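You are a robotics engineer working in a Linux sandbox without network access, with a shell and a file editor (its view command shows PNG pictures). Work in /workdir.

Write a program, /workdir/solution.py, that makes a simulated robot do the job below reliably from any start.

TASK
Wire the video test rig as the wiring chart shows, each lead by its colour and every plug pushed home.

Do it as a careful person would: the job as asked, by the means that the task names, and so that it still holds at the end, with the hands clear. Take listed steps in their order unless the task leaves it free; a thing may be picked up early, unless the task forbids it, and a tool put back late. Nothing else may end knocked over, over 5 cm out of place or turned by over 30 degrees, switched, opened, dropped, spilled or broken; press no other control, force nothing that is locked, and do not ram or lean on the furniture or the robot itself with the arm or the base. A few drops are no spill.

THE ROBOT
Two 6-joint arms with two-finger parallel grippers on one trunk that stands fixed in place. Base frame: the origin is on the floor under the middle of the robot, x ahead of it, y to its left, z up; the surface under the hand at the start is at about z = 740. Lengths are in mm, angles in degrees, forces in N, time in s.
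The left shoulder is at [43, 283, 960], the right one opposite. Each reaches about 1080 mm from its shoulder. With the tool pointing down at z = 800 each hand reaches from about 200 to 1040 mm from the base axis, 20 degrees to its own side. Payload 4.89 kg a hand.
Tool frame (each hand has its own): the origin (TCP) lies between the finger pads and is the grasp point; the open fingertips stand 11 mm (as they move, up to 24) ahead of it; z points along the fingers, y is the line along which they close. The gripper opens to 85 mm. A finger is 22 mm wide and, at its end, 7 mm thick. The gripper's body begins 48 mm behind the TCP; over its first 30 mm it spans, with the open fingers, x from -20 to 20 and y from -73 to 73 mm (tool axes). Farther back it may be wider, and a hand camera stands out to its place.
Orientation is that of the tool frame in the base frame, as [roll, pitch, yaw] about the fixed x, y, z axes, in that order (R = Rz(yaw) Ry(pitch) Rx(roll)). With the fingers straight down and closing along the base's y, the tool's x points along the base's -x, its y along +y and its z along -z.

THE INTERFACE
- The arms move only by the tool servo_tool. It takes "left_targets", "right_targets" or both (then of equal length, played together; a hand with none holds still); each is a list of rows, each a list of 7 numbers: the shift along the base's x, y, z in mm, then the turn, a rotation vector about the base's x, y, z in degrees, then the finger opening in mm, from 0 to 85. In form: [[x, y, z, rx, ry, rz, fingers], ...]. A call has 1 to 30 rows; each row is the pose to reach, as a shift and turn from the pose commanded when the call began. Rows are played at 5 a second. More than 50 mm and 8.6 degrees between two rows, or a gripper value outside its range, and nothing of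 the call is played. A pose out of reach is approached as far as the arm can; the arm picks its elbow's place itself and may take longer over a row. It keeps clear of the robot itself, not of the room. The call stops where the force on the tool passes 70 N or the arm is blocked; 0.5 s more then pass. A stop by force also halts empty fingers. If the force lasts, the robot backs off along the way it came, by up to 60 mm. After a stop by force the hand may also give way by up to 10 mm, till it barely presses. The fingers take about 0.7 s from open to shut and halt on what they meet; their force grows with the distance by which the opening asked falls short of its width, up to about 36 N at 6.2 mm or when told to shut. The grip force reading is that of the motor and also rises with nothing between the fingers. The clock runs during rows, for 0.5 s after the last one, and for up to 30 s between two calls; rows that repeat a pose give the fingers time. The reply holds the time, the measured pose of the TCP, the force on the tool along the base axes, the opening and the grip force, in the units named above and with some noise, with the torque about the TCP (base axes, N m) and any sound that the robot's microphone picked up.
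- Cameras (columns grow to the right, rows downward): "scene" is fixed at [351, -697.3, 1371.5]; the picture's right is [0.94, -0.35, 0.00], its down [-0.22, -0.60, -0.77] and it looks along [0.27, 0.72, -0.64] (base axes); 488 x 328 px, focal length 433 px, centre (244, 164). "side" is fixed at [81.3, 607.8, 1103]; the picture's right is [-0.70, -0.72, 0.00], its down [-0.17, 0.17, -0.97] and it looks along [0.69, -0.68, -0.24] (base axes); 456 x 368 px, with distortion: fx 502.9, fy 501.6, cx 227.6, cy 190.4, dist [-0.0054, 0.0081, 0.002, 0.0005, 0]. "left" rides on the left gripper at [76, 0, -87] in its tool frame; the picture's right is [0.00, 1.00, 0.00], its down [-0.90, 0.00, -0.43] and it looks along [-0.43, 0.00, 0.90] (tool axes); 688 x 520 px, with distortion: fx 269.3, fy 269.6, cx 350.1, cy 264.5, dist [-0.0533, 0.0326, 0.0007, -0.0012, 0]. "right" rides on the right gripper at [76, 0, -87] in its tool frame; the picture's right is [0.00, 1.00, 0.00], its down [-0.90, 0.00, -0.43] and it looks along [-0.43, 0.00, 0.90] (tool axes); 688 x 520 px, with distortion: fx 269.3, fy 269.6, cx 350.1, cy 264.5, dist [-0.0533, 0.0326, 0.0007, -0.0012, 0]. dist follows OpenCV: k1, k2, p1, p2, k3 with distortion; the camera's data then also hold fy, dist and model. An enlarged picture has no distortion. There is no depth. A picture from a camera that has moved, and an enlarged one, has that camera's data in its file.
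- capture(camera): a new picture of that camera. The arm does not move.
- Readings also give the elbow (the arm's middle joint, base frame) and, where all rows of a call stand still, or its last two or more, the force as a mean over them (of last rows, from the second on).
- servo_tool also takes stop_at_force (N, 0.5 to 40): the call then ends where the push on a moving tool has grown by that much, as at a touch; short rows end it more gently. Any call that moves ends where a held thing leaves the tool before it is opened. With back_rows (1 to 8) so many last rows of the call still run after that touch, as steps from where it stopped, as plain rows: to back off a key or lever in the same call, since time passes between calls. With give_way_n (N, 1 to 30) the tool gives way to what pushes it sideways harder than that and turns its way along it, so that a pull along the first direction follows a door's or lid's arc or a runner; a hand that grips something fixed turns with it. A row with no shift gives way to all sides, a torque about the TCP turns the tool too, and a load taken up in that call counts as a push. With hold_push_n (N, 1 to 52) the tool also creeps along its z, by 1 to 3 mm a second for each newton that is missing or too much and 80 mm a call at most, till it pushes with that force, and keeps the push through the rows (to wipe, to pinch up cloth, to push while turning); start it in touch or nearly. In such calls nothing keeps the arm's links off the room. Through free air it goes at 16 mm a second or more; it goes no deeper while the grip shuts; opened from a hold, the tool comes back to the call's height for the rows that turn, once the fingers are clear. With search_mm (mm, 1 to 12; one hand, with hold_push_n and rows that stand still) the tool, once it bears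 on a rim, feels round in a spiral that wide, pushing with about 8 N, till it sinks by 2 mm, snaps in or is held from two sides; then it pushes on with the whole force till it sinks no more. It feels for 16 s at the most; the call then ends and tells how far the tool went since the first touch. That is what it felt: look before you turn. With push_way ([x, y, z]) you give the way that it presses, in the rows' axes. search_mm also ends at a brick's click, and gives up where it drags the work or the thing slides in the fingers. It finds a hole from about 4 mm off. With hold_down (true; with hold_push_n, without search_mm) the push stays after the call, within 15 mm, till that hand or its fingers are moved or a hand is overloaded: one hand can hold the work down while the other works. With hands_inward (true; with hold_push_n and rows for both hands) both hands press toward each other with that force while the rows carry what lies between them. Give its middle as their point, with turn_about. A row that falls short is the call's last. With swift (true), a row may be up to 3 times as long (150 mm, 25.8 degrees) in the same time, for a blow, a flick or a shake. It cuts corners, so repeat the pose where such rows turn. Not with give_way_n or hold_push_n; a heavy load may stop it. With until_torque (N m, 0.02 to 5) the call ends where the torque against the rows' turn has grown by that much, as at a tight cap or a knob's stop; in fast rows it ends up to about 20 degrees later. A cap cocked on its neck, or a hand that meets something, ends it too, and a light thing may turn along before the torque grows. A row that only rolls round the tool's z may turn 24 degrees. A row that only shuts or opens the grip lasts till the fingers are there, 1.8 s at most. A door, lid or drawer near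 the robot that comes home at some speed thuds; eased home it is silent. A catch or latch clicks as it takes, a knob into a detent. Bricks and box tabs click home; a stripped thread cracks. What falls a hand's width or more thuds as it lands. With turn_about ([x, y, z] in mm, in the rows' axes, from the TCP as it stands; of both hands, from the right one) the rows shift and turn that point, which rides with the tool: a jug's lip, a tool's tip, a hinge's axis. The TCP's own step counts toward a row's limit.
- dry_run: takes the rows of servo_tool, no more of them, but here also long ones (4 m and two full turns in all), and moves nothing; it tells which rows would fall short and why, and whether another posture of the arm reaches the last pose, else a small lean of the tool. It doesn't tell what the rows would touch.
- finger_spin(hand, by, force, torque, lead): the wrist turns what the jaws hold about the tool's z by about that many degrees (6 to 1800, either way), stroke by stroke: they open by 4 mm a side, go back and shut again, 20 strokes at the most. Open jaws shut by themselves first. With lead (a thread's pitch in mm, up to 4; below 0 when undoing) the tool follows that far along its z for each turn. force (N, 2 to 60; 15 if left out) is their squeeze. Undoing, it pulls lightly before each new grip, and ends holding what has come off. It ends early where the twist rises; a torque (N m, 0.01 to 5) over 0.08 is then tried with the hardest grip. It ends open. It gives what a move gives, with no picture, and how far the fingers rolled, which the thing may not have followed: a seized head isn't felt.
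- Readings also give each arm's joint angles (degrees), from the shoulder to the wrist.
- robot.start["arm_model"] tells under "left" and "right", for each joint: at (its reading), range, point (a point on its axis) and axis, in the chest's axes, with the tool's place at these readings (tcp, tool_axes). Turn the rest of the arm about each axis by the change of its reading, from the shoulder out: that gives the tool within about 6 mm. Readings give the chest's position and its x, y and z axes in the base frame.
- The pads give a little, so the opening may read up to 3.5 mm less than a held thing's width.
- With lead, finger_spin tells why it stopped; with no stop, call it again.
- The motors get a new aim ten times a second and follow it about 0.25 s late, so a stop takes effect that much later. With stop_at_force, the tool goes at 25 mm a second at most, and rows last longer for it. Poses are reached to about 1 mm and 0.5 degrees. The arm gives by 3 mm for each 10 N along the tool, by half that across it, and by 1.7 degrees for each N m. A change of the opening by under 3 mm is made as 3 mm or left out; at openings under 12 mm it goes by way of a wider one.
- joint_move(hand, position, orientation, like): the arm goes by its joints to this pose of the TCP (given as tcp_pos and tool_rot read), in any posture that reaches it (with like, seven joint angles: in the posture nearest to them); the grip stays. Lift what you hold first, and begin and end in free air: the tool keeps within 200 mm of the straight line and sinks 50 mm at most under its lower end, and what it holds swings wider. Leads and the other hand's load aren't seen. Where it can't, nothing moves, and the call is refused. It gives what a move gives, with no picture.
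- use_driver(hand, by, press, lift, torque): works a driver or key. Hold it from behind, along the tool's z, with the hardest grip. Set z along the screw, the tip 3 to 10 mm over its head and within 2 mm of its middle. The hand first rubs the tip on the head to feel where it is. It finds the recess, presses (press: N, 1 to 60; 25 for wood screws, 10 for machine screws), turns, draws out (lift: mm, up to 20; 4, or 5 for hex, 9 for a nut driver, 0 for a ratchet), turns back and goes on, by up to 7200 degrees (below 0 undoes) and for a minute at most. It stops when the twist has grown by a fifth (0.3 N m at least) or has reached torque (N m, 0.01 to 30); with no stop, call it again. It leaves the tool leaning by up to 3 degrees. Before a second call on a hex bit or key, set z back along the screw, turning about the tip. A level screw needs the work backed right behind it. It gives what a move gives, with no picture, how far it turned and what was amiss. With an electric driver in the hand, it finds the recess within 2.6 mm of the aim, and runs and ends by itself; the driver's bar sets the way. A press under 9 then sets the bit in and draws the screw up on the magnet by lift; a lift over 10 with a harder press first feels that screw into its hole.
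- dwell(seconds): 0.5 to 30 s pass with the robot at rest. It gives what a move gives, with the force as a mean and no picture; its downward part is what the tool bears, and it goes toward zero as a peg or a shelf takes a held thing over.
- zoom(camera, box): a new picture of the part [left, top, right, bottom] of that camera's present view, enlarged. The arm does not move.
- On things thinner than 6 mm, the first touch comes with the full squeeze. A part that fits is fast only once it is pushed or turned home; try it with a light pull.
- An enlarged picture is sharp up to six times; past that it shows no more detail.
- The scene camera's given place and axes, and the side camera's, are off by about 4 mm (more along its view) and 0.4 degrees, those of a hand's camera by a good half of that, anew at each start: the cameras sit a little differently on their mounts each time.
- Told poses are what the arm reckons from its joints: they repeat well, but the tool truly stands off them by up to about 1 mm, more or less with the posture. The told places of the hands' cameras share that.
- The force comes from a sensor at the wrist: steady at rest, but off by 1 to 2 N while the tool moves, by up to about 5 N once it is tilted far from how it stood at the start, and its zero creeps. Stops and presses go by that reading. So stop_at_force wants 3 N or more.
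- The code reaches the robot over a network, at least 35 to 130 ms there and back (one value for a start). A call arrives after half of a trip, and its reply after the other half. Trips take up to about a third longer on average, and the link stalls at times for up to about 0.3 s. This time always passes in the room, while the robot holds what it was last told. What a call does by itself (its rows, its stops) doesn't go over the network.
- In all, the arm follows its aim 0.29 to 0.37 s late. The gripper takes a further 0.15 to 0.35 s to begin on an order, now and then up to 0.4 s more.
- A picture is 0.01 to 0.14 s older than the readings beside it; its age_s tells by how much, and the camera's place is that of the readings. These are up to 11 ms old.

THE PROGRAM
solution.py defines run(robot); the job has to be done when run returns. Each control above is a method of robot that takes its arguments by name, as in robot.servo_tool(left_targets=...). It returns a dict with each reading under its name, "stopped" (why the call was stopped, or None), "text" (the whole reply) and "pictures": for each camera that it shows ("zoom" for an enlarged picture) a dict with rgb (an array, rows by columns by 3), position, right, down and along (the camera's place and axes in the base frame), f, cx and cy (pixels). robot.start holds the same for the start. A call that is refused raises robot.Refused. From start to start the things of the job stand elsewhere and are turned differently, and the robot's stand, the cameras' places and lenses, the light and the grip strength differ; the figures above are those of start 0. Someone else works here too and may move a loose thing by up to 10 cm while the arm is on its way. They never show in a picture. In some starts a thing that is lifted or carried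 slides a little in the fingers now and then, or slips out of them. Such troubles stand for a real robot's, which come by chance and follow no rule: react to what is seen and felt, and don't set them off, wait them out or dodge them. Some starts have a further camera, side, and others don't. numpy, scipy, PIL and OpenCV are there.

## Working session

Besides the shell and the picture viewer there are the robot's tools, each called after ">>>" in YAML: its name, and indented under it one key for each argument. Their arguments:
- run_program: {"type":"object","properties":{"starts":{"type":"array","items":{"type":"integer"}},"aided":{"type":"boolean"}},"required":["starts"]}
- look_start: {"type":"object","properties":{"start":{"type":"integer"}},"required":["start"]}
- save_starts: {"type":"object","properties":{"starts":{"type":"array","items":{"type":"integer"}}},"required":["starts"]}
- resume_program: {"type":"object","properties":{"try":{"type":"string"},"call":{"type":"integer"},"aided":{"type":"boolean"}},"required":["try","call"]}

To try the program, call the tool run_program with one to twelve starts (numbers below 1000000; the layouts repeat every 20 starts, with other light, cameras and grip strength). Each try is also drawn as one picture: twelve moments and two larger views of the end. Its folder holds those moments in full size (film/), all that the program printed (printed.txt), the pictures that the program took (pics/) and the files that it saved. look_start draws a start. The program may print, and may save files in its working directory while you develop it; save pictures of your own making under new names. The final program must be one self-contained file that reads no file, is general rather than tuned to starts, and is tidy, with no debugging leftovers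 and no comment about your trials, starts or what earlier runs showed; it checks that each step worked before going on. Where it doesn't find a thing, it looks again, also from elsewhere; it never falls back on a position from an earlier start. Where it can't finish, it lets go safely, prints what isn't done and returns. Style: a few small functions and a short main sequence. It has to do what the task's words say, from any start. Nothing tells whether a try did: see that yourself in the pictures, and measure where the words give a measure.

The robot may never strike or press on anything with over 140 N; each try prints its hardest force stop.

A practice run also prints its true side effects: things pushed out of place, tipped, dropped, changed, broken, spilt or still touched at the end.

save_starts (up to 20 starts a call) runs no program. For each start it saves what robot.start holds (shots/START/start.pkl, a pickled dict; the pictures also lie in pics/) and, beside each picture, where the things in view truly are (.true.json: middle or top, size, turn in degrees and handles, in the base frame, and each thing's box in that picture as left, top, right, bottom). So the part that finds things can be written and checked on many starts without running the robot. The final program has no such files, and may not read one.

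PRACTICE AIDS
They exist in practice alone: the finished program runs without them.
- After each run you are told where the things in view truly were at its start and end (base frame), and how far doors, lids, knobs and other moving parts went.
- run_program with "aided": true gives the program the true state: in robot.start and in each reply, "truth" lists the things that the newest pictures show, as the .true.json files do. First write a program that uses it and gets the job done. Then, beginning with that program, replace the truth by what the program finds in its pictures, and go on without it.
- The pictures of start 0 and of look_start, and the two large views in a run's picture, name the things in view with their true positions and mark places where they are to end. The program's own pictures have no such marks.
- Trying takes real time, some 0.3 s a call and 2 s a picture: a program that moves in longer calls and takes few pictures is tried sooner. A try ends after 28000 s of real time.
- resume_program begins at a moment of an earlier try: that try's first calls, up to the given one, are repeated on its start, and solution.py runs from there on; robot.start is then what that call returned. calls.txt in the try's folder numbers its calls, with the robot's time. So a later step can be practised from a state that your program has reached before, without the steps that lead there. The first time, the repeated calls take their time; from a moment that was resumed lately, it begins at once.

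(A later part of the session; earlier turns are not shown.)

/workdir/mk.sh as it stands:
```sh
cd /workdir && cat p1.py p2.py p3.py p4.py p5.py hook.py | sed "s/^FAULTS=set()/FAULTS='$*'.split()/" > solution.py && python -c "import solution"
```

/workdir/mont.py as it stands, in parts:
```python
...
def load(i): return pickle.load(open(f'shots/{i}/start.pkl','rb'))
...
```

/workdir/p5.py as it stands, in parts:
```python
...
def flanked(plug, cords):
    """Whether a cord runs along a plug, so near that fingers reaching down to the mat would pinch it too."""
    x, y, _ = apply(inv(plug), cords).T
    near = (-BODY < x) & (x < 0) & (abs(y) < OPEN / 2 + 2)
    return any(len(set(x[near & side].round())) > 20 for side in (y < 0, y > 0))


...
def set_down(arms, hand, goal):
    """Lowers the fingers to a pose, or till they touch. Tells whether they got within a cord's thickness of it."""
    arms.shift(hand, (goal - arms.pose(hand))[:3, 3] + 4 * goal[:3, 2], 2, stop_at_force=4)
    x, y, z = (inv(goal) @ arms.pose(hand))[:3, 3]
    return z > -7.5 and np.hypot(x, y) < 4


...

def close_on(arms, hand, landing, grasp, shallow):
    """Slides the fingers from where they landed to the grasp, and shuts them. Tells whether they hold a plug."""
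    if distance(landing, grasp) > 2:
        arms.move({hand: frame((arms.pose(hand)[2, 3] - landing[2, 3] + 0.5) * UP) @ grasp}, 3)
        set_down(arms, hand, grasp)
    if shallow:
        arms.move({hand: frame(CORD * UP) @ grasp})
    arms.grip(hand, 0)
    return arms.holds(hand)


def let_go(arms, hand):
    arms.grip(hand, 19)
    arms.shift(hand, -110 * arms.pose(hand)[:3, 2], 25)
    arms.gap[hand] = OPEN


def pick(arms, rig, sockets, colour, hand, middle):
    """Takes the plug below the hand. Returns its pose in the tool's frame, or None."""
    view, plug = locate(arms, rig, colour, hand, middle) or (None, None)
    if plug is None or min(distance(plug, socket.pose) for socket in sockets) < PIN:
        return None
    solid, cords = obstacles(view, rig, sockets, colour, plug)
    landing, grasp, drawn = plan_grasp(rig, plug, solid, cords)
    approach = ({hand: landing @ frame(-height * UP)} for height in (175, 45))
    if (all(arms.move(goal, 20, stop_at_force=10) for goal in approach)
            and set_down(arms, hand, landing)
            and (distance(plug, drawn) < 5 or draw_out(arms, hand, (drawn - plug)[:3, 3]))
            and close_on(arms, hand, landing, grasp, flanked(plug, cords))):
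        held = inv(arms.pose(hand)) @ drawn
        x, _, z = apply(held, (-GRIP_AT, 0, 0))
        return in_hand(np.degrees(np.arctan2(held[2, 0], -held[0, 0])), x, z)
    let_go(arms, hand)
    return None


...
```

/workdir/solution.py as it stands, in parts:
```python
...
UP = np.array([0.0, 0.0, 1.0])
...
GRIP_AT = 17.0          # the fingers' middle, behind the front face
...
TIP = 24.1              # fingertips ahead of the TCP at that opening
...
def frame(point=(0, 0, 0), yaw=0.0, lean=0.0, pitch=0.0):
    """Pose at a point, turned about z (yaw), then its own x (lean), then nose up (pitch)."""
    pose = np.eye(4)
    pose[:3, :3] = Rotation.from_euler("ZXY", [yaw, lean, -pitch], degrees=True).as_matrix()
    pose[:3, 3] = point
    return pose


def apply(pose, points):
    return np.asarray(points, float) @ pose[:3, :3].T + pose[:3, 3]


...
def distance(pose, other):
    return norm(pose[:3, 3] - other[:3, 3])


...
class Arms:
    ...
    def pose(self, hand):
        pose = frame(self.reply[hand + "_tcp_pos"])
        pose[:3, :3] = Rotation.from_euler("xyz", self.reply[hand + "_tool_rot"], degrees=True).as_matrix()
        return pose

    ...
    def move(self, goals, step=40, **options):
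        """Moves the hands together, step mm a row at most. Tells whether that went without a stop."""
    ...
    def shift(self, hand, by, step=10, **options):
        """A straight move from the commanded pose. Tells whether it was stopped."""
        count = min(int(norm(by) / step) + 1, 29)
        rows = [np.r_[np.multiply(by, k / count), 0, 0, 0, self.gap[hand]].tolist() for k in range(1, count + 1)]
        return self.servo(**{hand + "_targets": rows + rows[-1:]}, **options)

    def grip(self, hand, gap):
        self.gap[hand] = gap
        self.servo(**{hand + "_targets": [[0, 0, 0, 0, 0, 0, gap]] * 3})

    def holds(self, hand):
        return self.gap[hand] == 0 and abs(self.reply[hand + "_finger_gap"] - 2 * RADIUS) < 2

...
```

```bash
cd /workdir && cat hook.py && cat t22.py stats4.py tr.sh
```

```text
# ---- debugging hooks (development only)
import pickle, time, sys, traceback
np.set_printoptions(precision=1,suppress=True,linewidth=200)
LOG=[]; CTX={}
def _now(): return CTX['arms'].reply['time'] if 'arms' in CTX else 0
TRACE=open('trace.txt','w') if __name__!='solution' else sys.stdout
def say(*a): print('%5.0f'%_now(),*a,file=TRACE,flush=True)
def _rel(p): return inv(CTX['rig'])@p if 'rig' in CTX else p
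def _ang(p): y,l,q=Rotation.from_matrix(p[:3,:3]).as_euler('ZXY',degrees=True); return np.array([y,l,-q])
_init=Arms.__init__
def _i(self,robot): _init(self,robot); CTX['arms']=self
Arms.__init__=_i
_look=Arms.look
def _l(self,hand,point,width):
    zoom=self.robot.zoom; got={}
    class R:
        def zoom(_,**k): got.update(zoom(**k)); return got
    real=self.robot; self.robot=R()
    try: v=_look(self,hand,point,width)
    finally: self.robot=real
    v.n=len(LOG)
    LOG.append(dict(who=sys._getframe(1).f_code.co_name,hand=hand,tool=self.pose(hand),gap=self.reply[hand+'_finger_gap'],point=np.array(point),t=self.reply['time'],
        jpg=cv2.imencode('.jpg',np.ascontiguousarray(got['pictures']['zoom']['rgb']),[1,95,cv2.IMWRITE_JPEG_SAMPLING_FACTOR,cv2.IMWRITE_JPEG_SAMPLING_FACTOR_444])[1],position=v.position.copy(),axes=v.axes,f=v.focal,c=v.centre,fits=[],truth=got.get('truth')))
    return v
Arms.look=_l
_servo=Arms.servo
def _s(self,**k):
    st=_servo(self,**k); r=self.reply; CTX['calls']=CTX.get('calls',0)+1
    f=sys._getframe(1); who=f.f_code.co_name
    while f.f_back and who in('_m','move','shift','grip','<genexpr>','<dictcomp>'): f=f.f_back; who=f.f_code.co_name
    hs=[h for h in HANDS if h+'_targets' in k]
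    extra=[l[:200] for l in r['text'].split('\n') if not l.startswith(('left','right','chest','time')) and 'changed by as much' not in l and not l.startswith('stopped')]
    LOG.append(dict(who='servo',by=who,t=r['time'],tool={h:self.pose(h) for h in hs},F={h:r[h+'_ft_force'] for h in hs},stop=r['stopped'],extra=extra,gaps={h:r[h+'_finger_gap'] for h in hs},sf=k.get('stop_at_force')))
    big=max(norm(r[h+'_ft_force']) for h in hs)>7
    if extra or big or who in('draw_out','close_on') and ('one' in FAULTS or 'later' in FAULTS) or (st and who!='feel_mat') or k.get('hold_push_n') or (k.get('stop_at_force') and who not in('feel_mat','carry','pick')):
        say('  ',who,*['%s %s F%s g%.1f'%(h[0],_rel(self.pose(h))[:3,3] if who not in('enter','press_home','rock') else 'tip %s'%apply(inv(CTX['ring'])@self.pose(h)@CTX['held'],(PIN,0,0)),np.array(r[h+'_ft_force']),r[h+'_finger_gap']) for h in hs],('STOP' if 'the force on the tool' in r['stopped'] and k.get('stop_at_force') else 'STOP! '+r['stopped'][:75]) if st else '',*extra)
    return st
Arms.servo=_s
_move=Arms.move
def _m(self,goals,*a,**k):
    if 'drop' in FAULTS and any(self.holds(h) for h in goals):
        f=sys._getframe(1)
        while f.f_code.co_name.startswith('<'): f=f.f_back
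        who=f.f_code.co_name; CTX['leg']=CTX.get('leg',0)+1 if CTX.get('last')==who else 0; CTX['last']=who
        p={('carry',0):0.3,('carry',1):0.25}.get((who,CTX['leg']),0.05 if who in('carry','insert','line_up') and 'late' in FAULTS else 0)
        if 'later' in FAULTS: p=0.12 if who in('insert','line_up') or (who=='carry' and CTX['leg']==3) else 0
        if 'every' in FAULTS: p={('carry',0):0.4,('carry',1):1}.get((who,CTX['leg']),0)
        if 'purple' in FAULTS: p=float(who=='carry' and CTX['leg']==1 and CTX.get('colour')=='purple')
        if 'snag' in FAULTS and who=='carry' and CTX['leg']==1 and CTX.get('colour')!='blue' and CTX.get('dropped')!=CTX.get('colour') and CTX.get('drops',0)<3 and RNG.random()<0.5:
            CTX['drops']=CTX.get('drops',0)+1; CTX['dropped']=CTX.get('colour'); P=self.paths(goals,3)
            _move(self,{h:p[len(p)//4] for h,p in P.items()},*a,**k); say('   FAULT drop none snag 1'); return False
        if 'snag' in FAULTS: p=0
        if RNG.random()<p and CTX.get('drops',0)<(7 if 'every' in FAULTS else 4) and CTX.get('dropped')!=CTX.get('colour'):
            CTX['drops']=CTX.get('drops',0)+1; CTX['dropped']=CTX.get('colour')
            fr=RNG.uniform(0.5 if CTX['leg']==0 else 0.1,0.6 if ('every' in FAULTS or 'purple' in FAULTS) and CTX['leg'] else 1); P=self.paths(goals,3)
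            _move(self,{h:p[int(fr*(len(p)-1))] for h,p in P.items()},*a,**k)
            h='left' if 'purple' in FAULTS else RNG.choice([h for h in goals if self.holds(h)]); say('   FAULT drop',h,who,CTX['leg'],'%.1f'%fr,_rel(self.pose(h))[:3,3]); self.grip(h,17); self.grip(h,0)
            return False
    else: CTX['last']=None
    ok=_move(self,goals,*a,**k)
    if ok and max(distance(self.pose(h),g) for h,g in goals.items())>5: say('   MOVE SHORT in',sys._getframe(1).f_code.co_name,{h:(self.pose(h)-g)[:3,3] for h,g in goals.items()})
    return ok
Arms.move=_m
_fp=fit_loose
def fit_loose(views,colour,pose):
    p,c=_fp(views,colour,pose); d=inv(pose)@p
    for view in views: LOG[view.n]['fits'].append(('plug',colour,pose,p,c))
    say('   #%d,%d plug %s c%.2f a%s at %s'%(views[0].n,views[1].n,colour,c,_ang(_rel(p)),_rel(p)[:3,3])); return p,c
_in=inspect
def inspect(arms,rig,sockets):
    g=_in(arms,rig,sockets); say('inspect',g,[int(s.filled) for s in sockets]); print('snapped',sum(s.filled for s in sockets),'max gap %.1f'%max(g)); return g
_fh=fit_held
def fit_held(view,colour,pose):
    p,c=_fh(view,colour,pose); d=inv(pose)@p
    LOG[view.n]['fits'].append(('plug',colour,pose,p,c)); CTX['held']=inv(LOG[view.n]['tool'])@p
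    say('   #%d held %s c%.2f d%s a%s'%(view.n,colour,c,d[:3,3],_ang(d))); return p,c
_fs=fit_socket
def fit_socket(view,pose,spread):
    p,c=_fs(view,pose,spread); d=inv(pose)@p; CTX['ring']=p
    LOG[view.n]['fits'].append(('ring',None,pose,p,c))
    say('   #%d ring c%.2f d%s at %s'%(view.n,c,d[:3,3],_rel(p)[:3,3])); return p,c
_sv=survey
def survey(arms):
    rig,sockets=_sv(arms); CTX['rig']=rig; CTX['sockets']=sockets
    say('rig',rig[:3,3],'%.1f'%yaw_of(rig),arms.mount,''.join(s.colour[0] for s in sockets)); say(np.array([_rel(s.pose)[:2,3] for s in sockets]).T)
    LOG.append(dict(who='rig',rig=rig,sockets=[(s.pose.copy(),s.colour) for s in sockets],mount=dict(arms.mount))); return rig,sockets
_gr=plan_grasp
def plan_grasp(rig,plug,solid,cords):
    r=_gr(rig,plug,solid,cords)
    say('   plan',*['%s %s clear %.1f cords %.1f |'%((inv(plug)@t)[:2,3],_ang(inv(plug)@t@FINGERS_DOWN)[1:],clearance(t,solid),clearance(t,cords)) for t in r[:2]]); return r
_fl=flanked
def flanked(plug,cords):
    r=_fl(plug,cords)
    if r: say('   FLANKED')
    return r
def _trace(name):
    f=globals()[name]
    def g(*a,**k):
        say(name,*[x for x in a if isinstance(x,str)],*[x.colour for x in a if isinstance(x,Socket)],*[x for x in a if isinstance(x,(int,np.integer))])
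        if name=='wire': CTX['colour']=a[-1]
        r=f(*a,**k)
        if name=='wire' and 'one' in FAULTS: raise Failure('one')
        if name in('pick','insert','carry') and (r is None or r is False): say('  ->',name,r)
        return r
    globals()[name]=g
for _n in('wire','take','pick','insert','carry','put_down','lay_anew'): _trace(_n)
_fa=find_again
def find_again(arms,rig,sockets):
    P=[s.pose for s in sockets]; _fa(arms,rig,sockets)
    for p,s in zip(P,sockets):
        if not s.filled and (p is s.pose or distance(p,s.pose)>2.5): say('   again',s.colour,(inv(p)@s.pose)[:3,3] if p is not s.pose else 'NOT FOUND')
_cl=choose_lean
def choose_lean(*a):
    l=_cl(*a)
    if l: say('   lean',l)
    return l
FAULTS=set()
RNG=np.random.default_rng(1)
_lu=line_up
def line_up(arms,hand,held,socket,lean):
    held=_lu(arms,hand,held,socket,lean)
    if held is not None and 'aim' in FAULTS and RNG.random()<0.5:
        if RNG.random()<0.2:
            a=RNG.uniform(0,7); r=RNG.uniform(1.5,3.5); off=frame((0,r*np.cos(a),r*np.sin(a))); say('   FAULT aim',off[:3,3])
        else:
            p=RNG.choice([-1,1])*RNG.uniform(5,11); off=frame((PIN,0,0))@frame(pitch=p)@frame((-PIN,0,0)); say('   FAULT pitch %.0f'%p)
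        held=held@off; CTX['held']=held
    return held
_run=run
def run(robot):
    if 'left' not in robot.start.get('pictures',{}):
        robot.start['pictures']={h:robot.capture(camera=h)['pictures'][h] for h in HANDS}
        robot.start.setdefault('arm_model',{h:{'point':[[60,420*s,0]]} for h,s in HANDS.items()})
    global RNG; RNG=np.random.default_rng(int(robot.start['pictures']['left']['rgb'].sum())%100000)
    try: _run(robot)
    except Exception: traceback.print_exc(file=sys.stdout)
    finally:
        say('END'); pickle.dump(LOG,open('log.pkl','wb'))
import pickle,glob,numpy as np
np.set_printoptions(precision=1,suppress=True,linewidth=200)
R=[]
for d in sorted(glob.glob('runs/0[1-4][0-9]_*')):
    try: L=pickle.load(open(d+'/log.pkl','rb')); rig=[e for e in L if e['who']=='rig'][0]['rig']
    except Exception as e: continue
    S=[e for e in L if e['who']=='servo']
    for k,e in enumerate(S):
        if e['by']=='enter' and S[k-1]['by']!='enter':
            h=list(e['tool'])[0]; T=np.linalg.inv(rig)@e['tool'][h]
            if T[1,3]>-270: continue
            j=k
            while j<len(S) and S[j]['by'] in('enter','press_home','rock'): j+=1
            U=np.linalg.inv(rig)@S[j-1]['tool'][h]
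            c=(T@[-53,0,-84,1]); u=U@[-53,0,-84,1]
            R.append((c[2],d[5:],h[0],T[2,3],np.degrees(np.arcsin(T[0,2])),u[0],U[2,3]-T[2,3],sum(s['by']=='rock' for s in S[k:j]),any('snap' in x for s in S[k:j] for x in s['extra'])))
R.sort(); print(len(R),np.percentile([r[0] for r in R],[0,5,25,50,75,95,100]))
for r in R[:22]+R[len(R)//2:len(R)//2+2]: print('corner z %.1f %s %s tcp z %.1f pitch %.1f end corner x %.1f rise %.1f rocks %d snap %d'%r)
import sys,glob,re
for d in sorted(glob.glob(f'runs/{sys.argv[1]}*')):
    out=[]; cur=None; blocks=[]
    for l in open(d+'/trace.txt'):
        t=l.split()[0] if l.split() else ''
        m=re.search(r'^ *(\d+) wire (\w+)',l)
        if m: cur=['%s %s:'%(m[1],m[2])]; blocks.append(cur); continue
        if cur is None: continue
        m=re.search(r'^ *(\d+) take',l)
        if m: cur.append('T'+m[1])
        m=re.search(r'FAULT drop (\w)\w+ (\w+) (\d) ?(\S*)',l)
        if m: cur.append('F(%s,%s%s %s)'%m.groups())
        if 'held thing left' in l: cur.append('SLIP')
        m=re.search(r'plug \w+ c(\S+) a\[ *(\S+) .* at \[ *(\S+) +(\S+) +(\S+) *\]',l)
        if m and sum(c[0]=='T' for c in cur)>1: cur.append('@%.0f,%.0f,%.0f/%.0f'%(float(m[3]),float(m[4]),float(m[5]),float(m[2])))
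        m=re.search(r'-> (\w+)',l)
        if m: cur.append('!'+m[1])
        if re.search(r'carry .*STOP$',l.strip()): cur.append('pull')
        if re.search(r'^ *\d+ lay_anew',l): cur.append('LAY')
        if 'snap' in l: cur.append('*')
        m=re.search(r'again \w+ \[(.*)\]',l)
        if m and max(abs(float(x)) for x in m[1].split())>4: cur.append('moved(%s)'%','.join('%.0f'%float(x) for x in m[1].split()[:2]))
        if 'NOT FOUND' in l: cur.append('nf')
    print(d[5:])
    for b in blocks:
        if len(b)>4: print('   ',' '.join(b)[:int(sys.argv[2]) if len(sys.argv)>2 else 400])
# usage: sh tr.sh RUNDIRPREFIX from to
d=$(ls -d runs/$1* | tail -1); f=$d/trace.txt; [ -f $f ] || f=$d/printed.txt
awk -v a=$2 -v b=$3 '$1>=a && $1<=b' $f | sed 's/STOP stopped in row [0-9]* ([a-z]* hand): the force on the to*/STOP/' | cut -c1-${4:-170}
```

```bash
cd /workdir
cat > t23.py <<'E'
import pickle,glob,numpy as np,sys
np.set_printoptions(precision=1,suppress=True,linewidth=200)
R=[]
for d in sorted(glob.glob('runs/0[34][0-9]_*')):
    try: L=pickle.load(open(d+'/log.pkl','rb')); rig=[e for e in L if e['who']=='rig'][0]['rig']
    except Exception as e: continue
    plug=None
    for k,e in enumerate(L):
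        if e['who']=='locate' and e['fits']: plug=np.linalg.inv(rig)@e['fits'][-1][3]
        if e['who']=='servo' and e['by']=='set_down' and not any(g<16 for g in e['gaps'].values()):
            h=list(e['tool'])[0]; T=np.linalg.inv(rig)@e['tool'][h]
            tip=(T@[0,0,24.1,1])[2]; mid=(plug@[-17,0,0,1])[2]
            R.append((bool(e['stop']),mid,tip,mid-tip,d[5:],e['t']))
A=np.array([r[:4] for r in R],float)
for name,m in (('flat stop',(A[:,0]==1)&(A[:,1]<8.5)),('flat nostop',(A[:,0]==0)&(A[:,1]<8.5)),('prop stop',(A[:,0]==1)&(A[:,1]>=8.5)),('prop nostop',(A[:,0]==0)&(A[:,1]>=8.5))):
    print(name,m.sum(),'tip z',np.percentile(A[m,2],[0,5,50,95,100]) if m.any() else '','depth',np.percentile(A[m,3],[0,5,25,50,75,95,100]) if m.any() else '')
for r in R:
    if r[1]>=8.5 or not r[0]: print('%d mid %.1f tip %.1f depth %.1f %s %.0f'%r)
E
python t23.py | head -90
```

```text
flat stop 1685 tip z [-0.6  0.8  2.7  5.1 13.3] depth [-8.3  0.9  2.7  3.6  4.3  5.6  8.5]
flat nostop 1 tip z [3.2 3.2 3.2 3.2 3.2] depth [3.1 3.1 3.1 3.1 3.1 3.1 3.1]
prop stop 62 tip z [-0.1  0.3  2.9  8.9 18.8] depth [ 0.1  1.8  5.2  6.3  8.   9.7 15.8]
prop nostop 30 tip z [-0.2 -0.   2.6 10.4 25.4] depth [-7.1  7.8  9.6 10.1 10.6 11.  11.3]
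1 mid 8.6 tip 4.3 depth 4.3 032_start19 62
1 mid 8.6 tip 3.5 depth 5.1 032_start19 65
0 mid 6.4 tip 3.2 depth 3.1 032_start228 87
1 mid 8.6 tip 4.4 depth 4.2 032_start237 88
1 mid 8.6 tip 3.7 depth 4.8 032_start237 92
1 mid 8.8 tip 6.4 depth 2.4 034_start201 770
1 mid 8.8 tip 5.3 depth 3.5 034_start201 775
0 mid 14.5 tip 4.2 depth 10.3 034_start201 797
0 mid 14.5 tip 4.9 depth 9.7 034_start201 800
1 mid 9.3 tip 2.5 depth 6.8 035_start221 562
0 mid 10.6 tip -0.1 depth 10.7 035_start221 1122
1 mid 8.7 tip 4.0 depth 4.7 035_start222 666
1 mid 8.7 tip 2.4 depth 6.3 035_start222 670
0 mid 16.8 tip 6.2 depth 10.7 035_start222 1374
0 mid 16.8 tip 7.2 depth 9.6 035_start222 1377
1 mid 10.2 tip 3.7 depth 6.5 035_start222 1472
1 mid 10.2 tip 1.1 depth 9.1 035_start222 1477
1 mid 9.6 tip 0.3 depth 9.3 035_start227 1202
0 mid 10.5 tip 2.2 depth 8.4 035_start230 845
1 mid 10.5 tip 2.3 depth 8.2 035_start230 849
1 mid 8.7 tip 3.5 depth 5.2 035_start234 1151
1 mid 8.8 tip 4.7 depth 4.1 035_start235 71
1 mid 8.8 tip 3.5 depth 5.3 035_start235 74
1 mid 8.6 tip 2.9 depth 5.8 035_start235 206
1 mid 8.5 tip 2.9 depth 5.7 035_start235 347
1 mid 8.8 tip 2.5 depth 6.3 035_start235 495
0 mid 14.5 tip 4.3 depth 10.2 035_start235 858
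0 mid 11.9 tip 2.8 depth 9.1 035_start235 1291
1 mid 12.3 tip 5.9 depth 6.4 037_start240 499
1 mid 15.8 tip 6.0 depth 9.7 037_start240 551
1 mid 15.8 tip 8.1 depth 7.7 037_start240 556
1 mid 9.4 tip 6.4 depth 3.0 037_start240 640
0 mid 18.2 tip 10.9 depth 7.3 037_start240 686
1 mid 20.6 tip 18.8 depth 1.8 037_start240 729
0 mid 19.6 tip 9.7 depth 10.0 037_start240 772
0 mid 9.5 tip 0.0 depth 9.5 037_start240 1326
1 mid 10.8 tip -0.1 depth 10.9 037_start241 1028
0 mid 10.8 tip 1.1 depth 9.7 037_start241 1031
1 mid 10.7 tip 2.8 depth 8.0 037_start241 1109
1 mid 10.7 tip 2.7 depth 8.1 037_start241 1111
0 mid 11.8 tip 2.0 depth 9.8 037_start242 800
0 mid 11.8 tip 1.0 depth 10.8 037_start242 803
1 mid 10.0 tip 8.6 depth 1.4 037_start242 879
1 mid 10.0 tip 1.0 depth 9.0 037_start242 883
0 mid 11.9 tip 0.6 depth 11.3 037_start243 824
0 mid 11.9 tip 1.5 depth 10.4 037_start243 826
1 mid 10.5 tip 3.2 depth 7.3 037_start243 905
1 mid 10.5 tip 3.0 depth 7.5 037_start243 908
1 mid 11.2 tip 4.4 depth 6.7 037_start244 403
1 mid 11.2 tip 5.0 depth 6.1 037_start244 406
1 mid 10.4 tip 1.3 depth 9.1 037_start246 858
1 mid 9.5 tip 1.6 depth 7.9 037_start246 1567
1 mid 8.7 tip 4.3 depth 4.4 037_start250 72
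1 mid 8.7 tip 3.4 depth 5.3 037_start250 81
1 mid 8.7 tip 2.6 depth 6.1 037_start250 512
1 mid 8.5 tip 2.6 depth 5.9 037_start250 760
1 mid 8.8 tip 2.9 depth 5.9 040_start247 1047
1 mid 8.9 tip 2.2 depth 6.7 040_start248 1913
1 mid 9.7 tip 2.4 depth 7.3 040_start248 2012
1 mid 10.8 tip 2.7 depth 8.1 040_start249 1424
1 mid 10.8 tip 2.5 depth 8.3 040_start249 1427
1 mid 8.6 tip 2.3 depth 6.4 040_start249 1798
1 mid 9.0 tip 8.9 depth 0.1 040_start249 2105
1 mid 9.0 tip 8.9 depth 0.1 040_start249 2108
0 mid 18.3 tip 25.4 depth -7.1 040_start249 2211
0 mid 18.3 tip 8.5 depth 9.9 040_start249 2215
1 mid 9.4 tip 4.9 depth 4.5 040_start270 101
1 mid 9.4 tip 4.1 depth 5.3 040_start270 110
1 mid 8.6 tip 2.5 depth 6.1 040_start270 1045
1 mid 8.6 tip 2.5 depth 6.1 040_start270 1049
1 mid 9.3 tip -0.1 depth 9.4 043_start248 1560
1 mid 9.3 tip 0.0 depth 9.3 043_start248 1564
1 mid 10.6 tip 0.4 depth 10.2 044_start243 893
0 mid 10.6 tip 0.1 depth 10.5 044_start243 896
1 mid 9.7 tip 2.9 depth 6.8 044_start243 1040
1 mid 9.7 tip 2.9 depth 6.8 044_start243 1044
1 mid 17.0 tip 1.2 depth 15.8 044_start247 916
0 mid 17.0 tip 6.8 depth 10.2 044_start247 921
0 mid 16.0 tip 5.1 depth 10.9 044_start247 1036
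0 mid 16.0 tip 5.3 depth 10.7 044_start247 1038
0 mid 13.5 tip 2.4 depth 11.1 044_start247 1119
1 mid 16.8 tip 10.6 depth 6.1 044_start247 1206
0 mid 16.8 tip 7.2 depth 9.5 044_start247 1210
1 mid 12.8 tip 3.7 depth 9.1 044_start247 1300
0 mid 12.8 tip 4.0 depth 8.8 044_start247 1303
0 mid 10.4 tip 0.6 depth 9.8 044_start251 896
```

```bash
cd /workdir && cat > t24.py <<'E'
import pickle,glob,numpy as np,sys
from numpy.linalg import inv
np.set_printoptions(precision=1,suppress=True,linewidth=200)
R=[]
for d in sorted(glob.glob('runs/0[234][0-9]_*')):
    try: L=pickle.load(open(d+'/log.pkl','rb')); rig=[e for e in L if e['who']=='rig'][0]['rig']
    except Exception as e: continue
    plug={}; pend={}
    for k,e in enumerate(L):
        if e['who']=='locate' and e['fits']: plug[e['hand']]=inv(rig)@e['fits'][-1][3]; pend.pop(e['hand'],None)
        if e['who']=='servo' and e['by']=='close_on':
            h=list(e['tool'])[0]
            if 11<e['gaps'][h]<15 and h in plug:
                T=inv(rig)@e['tool'][h]; tip=(T@[0,0,24.1,1])[2]; mid=(plug[h]@[-17,0,0,1])[2]
                pend[h]=(mid,tip,e['t'])
        if e['who']=='line_up' and e['fits'] and e['fits'][0][0]=='plug' and e['hand'] in pend:
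            f=e['fits'][0]; z=(inv(e['tool'])@f[3]@[-17,0,0,1])[2]
            mid,tip,t=pend.pop(e['hand']); R.append((mid,tip,mid-tip,24.1-z,f[4],d[5:],t))
A=np.array([r[:5] for r in R]); m=A[:,0]<8.5
print('flat',m.sum(),'measured depth',np.percentile(A[m,3],[0,1,5,25,50,75,95,99,100]),'6.5-tip',np.percentile(6.5-A[m,1],[0,1,5,25,50,75,95,99,100]))
for r in sorted(R):
    if r[0]>=9: print('mid %.1f tip %.1f predicted %.1f measured %.1f c %.2f %s %.0f'%r)
E
python t24.py
```

```text
flat 1140 measured depth [-2.8 -1.1  1.1  2.2  2.6  3.1  3.7  4.1  8.3] 6.5-tip [-2.9 -0.6  2.1  3.1  3.4  3.7  4.   4.3  4.7]
mid 9.1 tip 1.0 predicted 8.1 measured 7.6 c 0.49 044_start253 916
mid 9.3 tip 0.3 predicted 9.0 measured 9.7 c 0.38 043_start248 1566
mid 9.3 tip 7.3 predicted 2.0 measured 0.9 c 0.47 027_start76 1875
mid 9.5 tip 1.8 predicted 7.7 measured 5.7 c 0.32 037_start246 1569
mid 9.5 tip 0.0 predicted 9.5 measured 9.6 c 0.44 037_start240 1327
mid 9.6 tip 0.7 predicted 8.9 measured 8.7 c 0.47 035_start227 1205
mid 9.7 tip 2.9 predicted 6.7 measured 3.9 c 0.30 026_start63 503
mid 9.7 tip 3.3 predicted 6.4 measured 4.4 c 0.40 044_start243 1046
mid 10.0 tip 1.5 predicted 8.5 measured 8.1 c 0.50 037_start242 885
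mid 10.1 tip 0.0 predicted 10.1 measured 10.0 c 0.43 044_start256 908
mid 10.2 tip 1.5 predicted 8.7 measured 8.7 c 0.25 035_start222 1478
mid 10.4 tip 0.8 predicted 9.6 measured 8.8 c 0.47 044_start251 898
mid 10.5 tip 3.0 predicted 7.5 measured 5.9 c 0.51 037_start243 910
mid 10.5 tip 8.4 predicted 2.2 measured 0.0 c 0.33 035_start230 852
mid 10.6 tip 0.2 predicted 10.4 measured 9.3 c 0.42 035_start221 1124
mid 10.6 tip 0.4 predicted 10.2 measured 9.9 c 0.39 044_start243 898
mid 10.7 tip 2.4 predicted 8.4 measured 7.5 c 0.48 037_start241 1113
mid 10.8 tip 1.1 predicted 9.7 measured 9.7 c 0.31 037_start241 1033
mid 11.0 tip 0.7 predicted 10.2 measured 8.7 c 0.41 027_start76 2212
mid 11.0 tip 0.7 predicted 10.3 measured 8.6 c 0.43 044_start255 884
mid 11.2 tip 5.2 predicted 5.9 measured 3.7 c 0.26 037_start244 407
mid 11.2 tip 1.1 predicted 10.1 measured 8.7 c 0.43 044_start251 919
mid 11.3 tip 3.6 predicted 7.6 measured 7.4 c 0.46 026_start66 1397
mid 11.6 tip 1.2 predicted 10.4 measured 9.3 c 0.34 044_start254 923
mid 11.8 tip 0.9 predicted 10.9 measured 9.6 c 0.28 037_start242 804
mid 11.9 tip 2.9 predicted 9.0 measured 8.0 c 0.39 035_start235 1293
mid 11.9 tip 1.5 predicted 10.4 measured 8.8 c 0.26 037_start243 828
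mid 12.8 tip 4.3 predicted 8.5 measured 2.4 c 0.36 044_start247 1305
mid 14.5 tip 4.4 predicted 10.1 measured 10.2 c 0.31 035_start235 860
mid 15.2 tip 6.0 predicted 9.2 measured 9.0 c 0.37 026_start69 835
mid 15.8 tip 13.3 predicted 2.4 measured -2.0 c 0.28 037_start240 559
```

```bash
cd /workdir && cp p4.py p4_v4a.py && cp p5.py p5_v4a.py && python - <<'E'
s=open('p5.py').read()
old=s[s.index('def close_on('):s.index('def let_go(')]
new='''def close_on(arms, hand, landing, grasp, plug, reach):
    """Slides the fingers from where they landed to the grasp, and shuts them. Tells whether they hold the plug.

    Their tips go past its axis by about reach at most: a deeper hold brings the gripper too near the monitor.
    """
    if distance(landing, grasp) > 2:
        arms.move({hand: frame((arms.pose(hand)[2, 3] - landing[2, 3] + 0.5) * UP) @ grasp}, 3)
        set_down(arms, hand, grasp)
    excess = TIP - reach - apply(inv(arms.pose(hand)) @ plug, (-GRIP_AT, 0, 0))[2]
    if excess > 1:
        arms.shift(hand, -excess * arms.pose(hand)[:3, 2])
    arms.grip(hand, 0)
    return arms.holds(hand)


'''
s=s.replace(old,new)
s=s.replace("close_on(arms, hand, landing, grasp, flanked(plug, cords))):","close_on(arms, hand, landing, grasp, drawn, -0.5 if flanked(plug, cords) else 4.5)):")
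open('p5.py','w').write(s)
E
diff p5_v4a.py p5.py; sh mk.sh drop purple; python stats4.py 044 300
```

```text
106,107c106,110
< def close_on(arms, hand, landing, grasp, shallow):
<     """Slides the fingers from where they landed to the grasp, and shuts them. Tells whether they hold a plug."""
---
> def close_on(arms, hand, landing, grasp, plug, reach):
>     """Slides the fingers from where they landed to the grasp, and shuts them. Tells whether they hold the plug.
> 
>     Their tips go past its axis by about reach at most: a deeper hold brings the gripper too near the monitor.
>     """
111,112c114,116
<     if shallow:
<         arms.move({hand: frame(CORD * UP) @ grasp})
---
>     excess = TIP - reach - apply(inv(arms.pose(hand)) @ plug, (-GRIP_AT, 0, 0))[2]
>     if excess > 1:
>         arms.shift(hand, -excess * arms.pose(hand)[:3, 2])
134c138
<             and close_on(arms, hand, landing, grasp, flanked(plug, cords))):
---
>             and close_on(arms, hand, landing, grasp, drawn, -0.5 if flanked(plug, cords) else 4.5)):
044_start243
    651 purple: T651 F(l,carry1 0.2) !carry T732 @-142,278,8/96 @-94,-200,8/-79 pull LAY !carry T861 @-128,202,7/89 @-134,-234,8/-50 * *
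044_start247
    667 purple: T667 F(l,carry1 0.4) !carry T751 @-173,258,8/93 @-94,-211,7/-60 pull LAY !carry moved(-4,-6) T882 @-180,74,11/142 @-98,-213,7/-60 pull LAY !carry moved(-6,-4) T1001 @-196,83,14/139 @-96,-206,6/-51 !pick T1085 @-204,80,7/147 @-100,-220,7/-40 !pick T1172 @-172,93,9/102 @-100,-145,8/16 !pic
044_start249
    636 purple: T636 pull !carry T710 @-102,293,8/89 @-100,-198,6/-90 F(l,carry1 0.1) !carry T798 @-120,282,8/91 @-96,-202,6/-80 * *
044_start250
    656 purple: T656 F(l,carry1 0.1) !carry T735 @-128,275,8/94 @-98,-202,6/-82 * *
044_start251
    650 purple: T650 F(l,carry1 0.6) !carry T732 @-194,242,8/84 @-89,-223,6/-74 pull LAY !carry T862 @-135,203,6/85 @-138,-226,6/-143 * *
044_start252
    653 purple: T653 F(l,carry1 0.3) !carry T736 @-156,279,7/93 @-98,-203,7/-81 * *
044_start253
    665 purple: T665 F(l,carry1 0.6) !carry T749 @-195,239,7/82 @-91,-207,7/-64 pull LAY !carry T881 @-128,204,6/80 @-142,-265,7/-73 * *
044_start254
    672 purple: T672 F(l,carry1 0.4) !carry T758 @-178,258,7/94 @-93,-210,7/-59 pull LAY !carry T888 @-131,203,7/84 @-142,-271,8/-74 * *
044_start255
    642 purple: T642 F(l,carry1 0.4) !carry T721 @-176,264,6/94 @-94,-204,5/-63 pull LAY !carry T850 @-128,202,7/84 @-146,-264,5/-73 * *
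044_start256
    661 purple: T661 F(l,carry1 0.4) !carry T742 @-173,260,7/92 @-91,-207,6/-61 pull LAY !carry T873 @-130,202,6/83 @-144,-265,5/-76 * *
```

>>> run_program:
  starts: [251,243,254,255,256,247]
  aided: true

```text
start 251: the program ran to its end; ended at 990 s after 427 calls; force stops 0; side effects: none; picture: runs/048_start251/film.png
truly, at the start (base frame, mm): video lead middle [696.0, 97.0, 753.0]; jack plug middle [693.0, 329.0, 756.0], turned -67.0 degrees; jack plug middle [697.0, -135.0, 756.0], turned -13.0 degrees; audio lead middle [666.0, -50.0, 753.0]; jack plug middle [664.0, 182.0, 756.0], turned -69.0 degrees; jack plug middle [668.0, -282.0, 756.0], turned -47.0 degrees; video lead middle [633.0, 84.0, 753.0]; jack plug middle [631.0, 316.0, 756.0], turned -69.0 degrees; jack plug middle [636.0, -148.0, 756.0], turned -47.0 degrees; video lead middle [604.0, -36.0, 753.0]; jack plug middle [602.0, 196.0, 756.0], turned -66.0 degrees; jack plug middle [606.0, -268.0, 756.0], turned -25.0 degrees; audio lead middle [572.0, 102.0, 753.0]; jack plug middle [569.0, 334.0, 756.0], turned -39.0 degrees; jack plug middle [573.0, -130.0, 756.0], turned -18.0 degrees; video lead middle [542.0, -49.0, 753.0]
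truly, at the end (base frame, mm): video lead middle [606.0, 9.0, 769.0]; jack plug middle [724.0, 91.0, 792.0], turned 78.0 degrees; jack plug middle [725.0, -73.0, 792.0], turned 97.0 degrees; audio lead middle [602.0, 239.0, 770.0]; jack plug middle [722.0, 290.0, 792.0], turned 82.0 degrees; jack plug middle [723.0, 187.0, 792.0], turned 117.0 degrees; video lead middle [608.0, -211.0, 770.0]; jack plug middle [726.0, -149.0, 792.0], turned 90.0 degrees; jack plug middle [727.0, -261.0, 792.0], turned 91.0 degrees; video lead middle [617.0, 24.0, 778.0]; jack plug middle [723.0, 155.0, 792.0], turned -21.0 degrees; jack plug middle [726.0, -105.0, 792.0], turned -101.0 degrees; audio lead middle [601.0, 277.0, 772.0]; jack plug middle [722.0, 334.0, 792.0], turned 134.0 degrees; jack plug middle [723.0, 219.0, 792.0], turned -5.0 degrees; video lead middle [603.0, 28.0, 770.0]
snapped 14 max gap 2.5

start 243: the program ran to its end; ended at 984 s after 422 calls; force stops 0; side effects: none; picture: runs/048_start243/film.png
truly, at the start (base frame, mm): video lead middle [692.0, 198.0, 753.0]; jack plug middle [692.0, 430.0, 756.0], turned -59.0 degrees; jack plug middle [692.0, -34.0, 756.0], turned -20.0 degrees; audio lead middle [661.0, 52.0, 753.0]; jack plug middle [661.0, 284.0, 756.0], turned -62.0 degrees; jack plug middle [661.0, -180.0, 756.0], turned -53.0 degrees; video lead middle [630.0, 186.0, 753.0]; jack plug middle [630.0, 418.0, 756.0], turned -62.0 degrees; jack plug middle [630.0, -46.0, 756.0], turned -53.0 degrees; video lead middle [599.0, 66.0, 753.0]; jack plug middle [599.0, 298.0, 756.0], turned -63.0 degrees; jack plug middle [599.0, -166.0, 756.0], turned -32.0 degrees; audio lead middle [568.0, 204.0, 753.0]; jack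 plug middle [568.0, 436.0, 756.0], turned -40.0 degrees; jack plug middle [568.0, -28.0, 756.0], turned -24.0 degrees; video lead middle [537.0, 54.0, 753.0]
truly, at the end (base frame, mm): video lead middle [602.0, 111.0, 769.0]; jack plug middle [720.0, 192.0, 792.0], turned 72.0 degrees; jack plug middle [720.0, 28.0, 792.0], turned 101.0 degrees; audio lead middle [600.0, 341.0, 770.0]; jack plug middle [720.0, 391.0, 792.0], turned 67.0 degrees; jack plug middle [720.0, 288.0, 792.0], turned -93.0 degrees; video lead middle [602.0, -107.0, 771.0]; jack plug middle [720.0, -48.0, 792.0], turned 90.0 degrees; jack plug middle [720.0, -160.0, 792.0], turned 90.0 degrees; video lead middle [613.0, 126.0, 778.0]; jack plug middle [720.0, 256.0, 792.0], turned 73.0 degrees; jack plug middle [720.0, -4.0, 792.0], turned -130.0 degrees; audio lead middle [599.0, 381.0, 772.0]; jack plug middle [720.0, 435.0, 792.0], turned -158.0 degrees; jack plug middle [720.0, 320.0, 792.0], turned -88.0 degrees; video lead middle [599.0, 130.0, 770.0]
snapped 14 max gap 4.4

start 254: the program ran to its end; ended at 1256 s after 515 calls; force stops 0; side effects: none; picture: runs/048_start254/film.png
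truly, at the start (base frame, mm): video lead middle [741.0, -6.0, 753.0]; jack plug middle [738.0, 226.0, 756.0], turned -67.0 degrees; jack plug middle [743.0, -238.0, 756.0], turned -13.0 degrees; audio lead middle [711.0, -153.0, 753.0]; jack plug middle [708.0, 79.0, 756.0], turned -69.0 degrees; jack plug middle [714.0, -385.0, 756.0], turned -47.0 degrees; video lead middle [679.0, -19.0, 753.0]; jack plug middle [676.0, 213.0, 756.0], turned -69.0 degrees; jack plug middle [681.0, -251.0, 756.0], turned -47.0 degrees; video lead middle [649.0, -139.0, 753.0]; jack plug middle [646.0, 92.0, 756.0], turned -66.0 degrees; jack plug middle [652.0, -372.0, 756.0], turned -24.0 degrees; audio lead middle [617.0, -2.0, 753.0]; jack plug middle [614.0, 230.0, 756.0], turned -39.0 degrees; jack plug middle [619.0, -234.0, 756.0], turned -18.0 degrees; video lead middle [587.0, -152.0, 753.0]
truly, at the end (base frame, mm): video lead middle [652.0, -78.0, 769.0]; jack plug middle [769.0, -12.0, 792.0], turned 81.0 degrees; jack plug middle [768.0, -174.0, 792.0], turned 99.0 degrees; audio lead middle [645.0, 144.0, 772.0]; jack plug middle [766.0, 188.0, 792.0], turned 79.0 degrees; jack plug middle [768.0, 84.0, 792.0], turned -153.0 degrees; video lead middle [656.0, -274.0, 772.0]; jack plug middle [773.0, -364.0, 792.0], turned 90.0 degrees; jack plug middle [766.0, -250.0, 792.0], turned 89.0 degrees; video lead middle [660.0, -77.0, 777.0]; jack plug middle [768.0, 52.0, 792.0], turned 28.0 degrees; jack plug middle [768.0, -206.0, 792.0], turned -110.0 degrees; audio lead middle [648.0, 170.0, 770.0]; jack plug middle [768.0, 116.0, 792.0], turned 101.0 degrees; jack plug middle [766.0, 232.0, 792.0], turned 85.0 degrees; video lead middle [649.0, -71.0, 770.0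]
snapped 14 max gap 5.4
Not done: one purple plug is not home in its socket.

start 255: the program ran to its end; ended at 979 s after 423 calls; force stops 0; side effects: none; picture: runs/048_start255/film.png
truly, at the start (base frame, mm): video lead middle [689.0, 3.0, 753.0]; jack plug middle [695.0, 235.0, 756.0], turned -149.0 degrees; jack plug middle [683.0, -229.0, 756.0], turned 5.0 degrees; audio lead middle [654.0, -142.0, 753.0]; jack plug middle [660.0, 89.0, 756.0], turned -143.0 degrees; jack plug middle [649.0, -374.0, 756.0], turned 11.0 degrees; video lead middle [627.0, -8.0, 753.0]; jack plug middle [633.0, 224.0, 756.0], turned -142.0 degrees; jack plug middle [621.0, -240.0, 756.0], turned 9.0 degrees; video lead middle [593.0, -127.0, 753.0]; jack plug middle [599.0, 105.0, 756.0], turned -140.0 degrees; jack plug middle [587.0, -359.0, 756.0], turned 9.0 degrees; audio lead middle [565.0, 12.0, 753.0]; jack plug middle [571.0, 244.0, 756.0], turned -135.0 degrees; jack plug middle [559.0, -220.0, 756.0], turned 8.0 degrees; video lead middle [530.0, -137.0, 753.0]
truly, at the end (base frame, mm): video lead middle [597.0, -82.0, 769.0]; jack plug middle [717.0, -4.0, 792.0], turned 34.0 degrees; jack plug middle [713.0, -168.0, 792.0], turned 120.0 degrees; audio lead middle [600.0, 148.0, 770.0]; jack plug middle [723.0, 195.0, 792.0], turned 62.0 degrees; jack plug middle [720.0, 92.0, 792.0], turned -179.0 degrees; video lead middle [590.0, -298.0, 769.0]; jack plug middle [711.0, -244.0, 792.0], turned 51.0 degrees; jack plug middle [708.0, -356.0, 792.0], turned -152.0 degrees; video lead middle [609.0, -68.0, 778.0]; jack plug middle [719.0, 60.0, 792.0], turned 59.0 degrees; jack plug middle [712.0, -200.0, 792.0], turned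 134.0 degrees; audio lead middle [601.0, 186.0, 772.0]; jack plug middle [724.0, 239.0, 792.0], turned 116.0 degrees; jack plug middle [721.0, 124.0, 792.0], turned 37.0 degrees; video lead middle [595.0, -63.0, 770.0]
snapped 14 max gap 3.6

start 256: the program ran to its end; ended at 1255 s after 509 calls; force stops 0; side effects: none; picture: runs/048_start256/film.png
truly, at the start (base frame, mm): video lead middle [692.0, 98.0, 753.0]; jack plug middle [692.0, 330.0, 756.0], turned -59.0 degrees; jack plug middle [692.0, -134.0, 756.0], turned -20.0 degrees; audio lead middle [661.0, -48.0, 753.0]; jack plug middle [661.0, 184.0, 756.0], turned -62.0 degrees; jack plug middle [661.0, -280.0, 756.0], turned -53.0 degrees; video lead middle [630.0, 86.0, 753.0]; jack plug middle [630.0, 318.0, 756.0], turned -62.0 degrees; jack plug middle [630.0, -146.0, 756.0], turned -53.0 degrees; video lead middle [599.0, -34.0, 753.0]; jack plug middle [599.0, 198.0, 756.0], turned -63.0 degrees; jack plug middle [599.0, -266.0, 756.0], turned -32.0 degrees; audio lead middle [568.0, 104.0, 753.0]; jack plug middle [568.0, 336.0, 756.0], turned -40.0 degrees; jack plug middle [568.0, -128.0, 756.0], turned -24.0 degrees; video lead middle [537.0, -46.0, 753.0]
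truly, at the end (base frame, mm): video lead middle [597.0, 19.0, 770.0]; jack plug middle [720.0, 92.0, 792.0], turned 57.0 degrees; jack plug middle [713.0, -64.0, 792.0], turned 98.0 degrees; audio lead middle [598.0, 244.0, 773.0]; jack plug middle [719.0, 292.0, 792.0], turned 82.0 degrees; jack plug middle [720.0, 188.0, 792.0], turned -153.0 degrees; video lead middle [602.0, -163.0, 771.0]; jack plug middle [720.0, -260.0, 792.0], turned 35.0 degrees; jack plug middle [706.0, -140.0, 792.0], turned -144.0 degrees; video lead middle [606.0, 35.0, 776.0]; jack plug middle [720.0, 156.0, 792.0], turned 31.0 degrees; jack plug middle [711.0, -96.0, 792.0], turned -151.0 degrees; audio lead middle [600.0, 275.0, 771.0]; jack plug middle [720.0, 220.0, 791.0], turned 88.0 degrees; jack plug middle [720.0, 336.0, 792.0], turned 90.0 degrees; video lead middle [600.0, 42.0, 771.0]
snapped 14 max gap 8.4
Not done: one blue plug is not home in its socket.
Not done: one red plug is not home in its socket.
Not done: one purple plug is not home in its socket.

start 247: the program ran to its end; ended at 1172 s after 483 calls; force stops 0; side effects: none; picture: runs/048_start247/film.png
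truly, at the start (base frame, mm): video lead middle [728.0, 193.0, 753.0]; jack plug middle [730.0, 425.0, 756.0], turned -68.0 degrees; jack plug middle [725.0, -39.0, 756.0], turned -15.0 degrees; audio lead middle [695.0, 48.0, 753.0]; jack plug middle [697.0, 279.0, 756.0], turned -70.0 degrees; jack plug middle [692.0, -185.0, 756.0], turned -48.0 degrees; video lead middle [665.0, 182.0, 753.0]; jack plug middle [668.0, 414.0, 756.0], turned -70.0 degrees; jack plug middle [663.0, -50.0, 756.0], turned -48.0 degrees; video lead middle [633.0, 62.0, 753.0]; jack plug middle [636.0, 294.0, 756.0], turned -67.0 degrees; jack plug middle [631.0, -170.0, 756.0], turned -26.0 degrees; audio lead middle [604.0, 200.0, 753.0]; jack plug middle [606.0, 432.0, 756.0], turned -40.0 degrees; jack plug middle [601.0, -32.0, 756.0], turned -19.0 degrees; video lead middle [571.0, 51.0, 753.0]
truly, at the end (base frame, mm): video lead middle [635.0, 108.0, 769.0]; jack plug middle [756.0, 187.0, 792.0], turned 69.0 degrees; jack plug middle [752.0, 24.0, 792.0], turned 96.0 degrees; audio lead middle [637.0, 346.0, 771.0]; jack plug middle [758.0, 386.0, 792.0], turned 40.0 degrees; jack plug middle [757.0, 283.0, 792.0], turned -90.0 degrees; video lead middle [635.0, -91.0, 767.0]; jack plug middle [752.0, -165.0, 792.0], turned 41.0 degrees; jack plug middle [750.0, -52.0, 792.0], turned -106.0 degrees; video lead middle [646.0, 123.0, 778.0]; jack plug middle [757.0, 251.0, 792.0], turned 43.0 degrees; jack plug middle [751.0, -8.0, 792.0], turned 103.0 degrees; audio lead middle [637.0, 379.0, 773.0]; jack plug middle [759.0, 430.0, 792.0], turned 82.0 degrees; jack plug middle [757.0, 315.0, 792.0], turned -90.0 degrees; video lead middle [634.0, 126.0, 770.0]
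snapped 14 max gap 3.6
```

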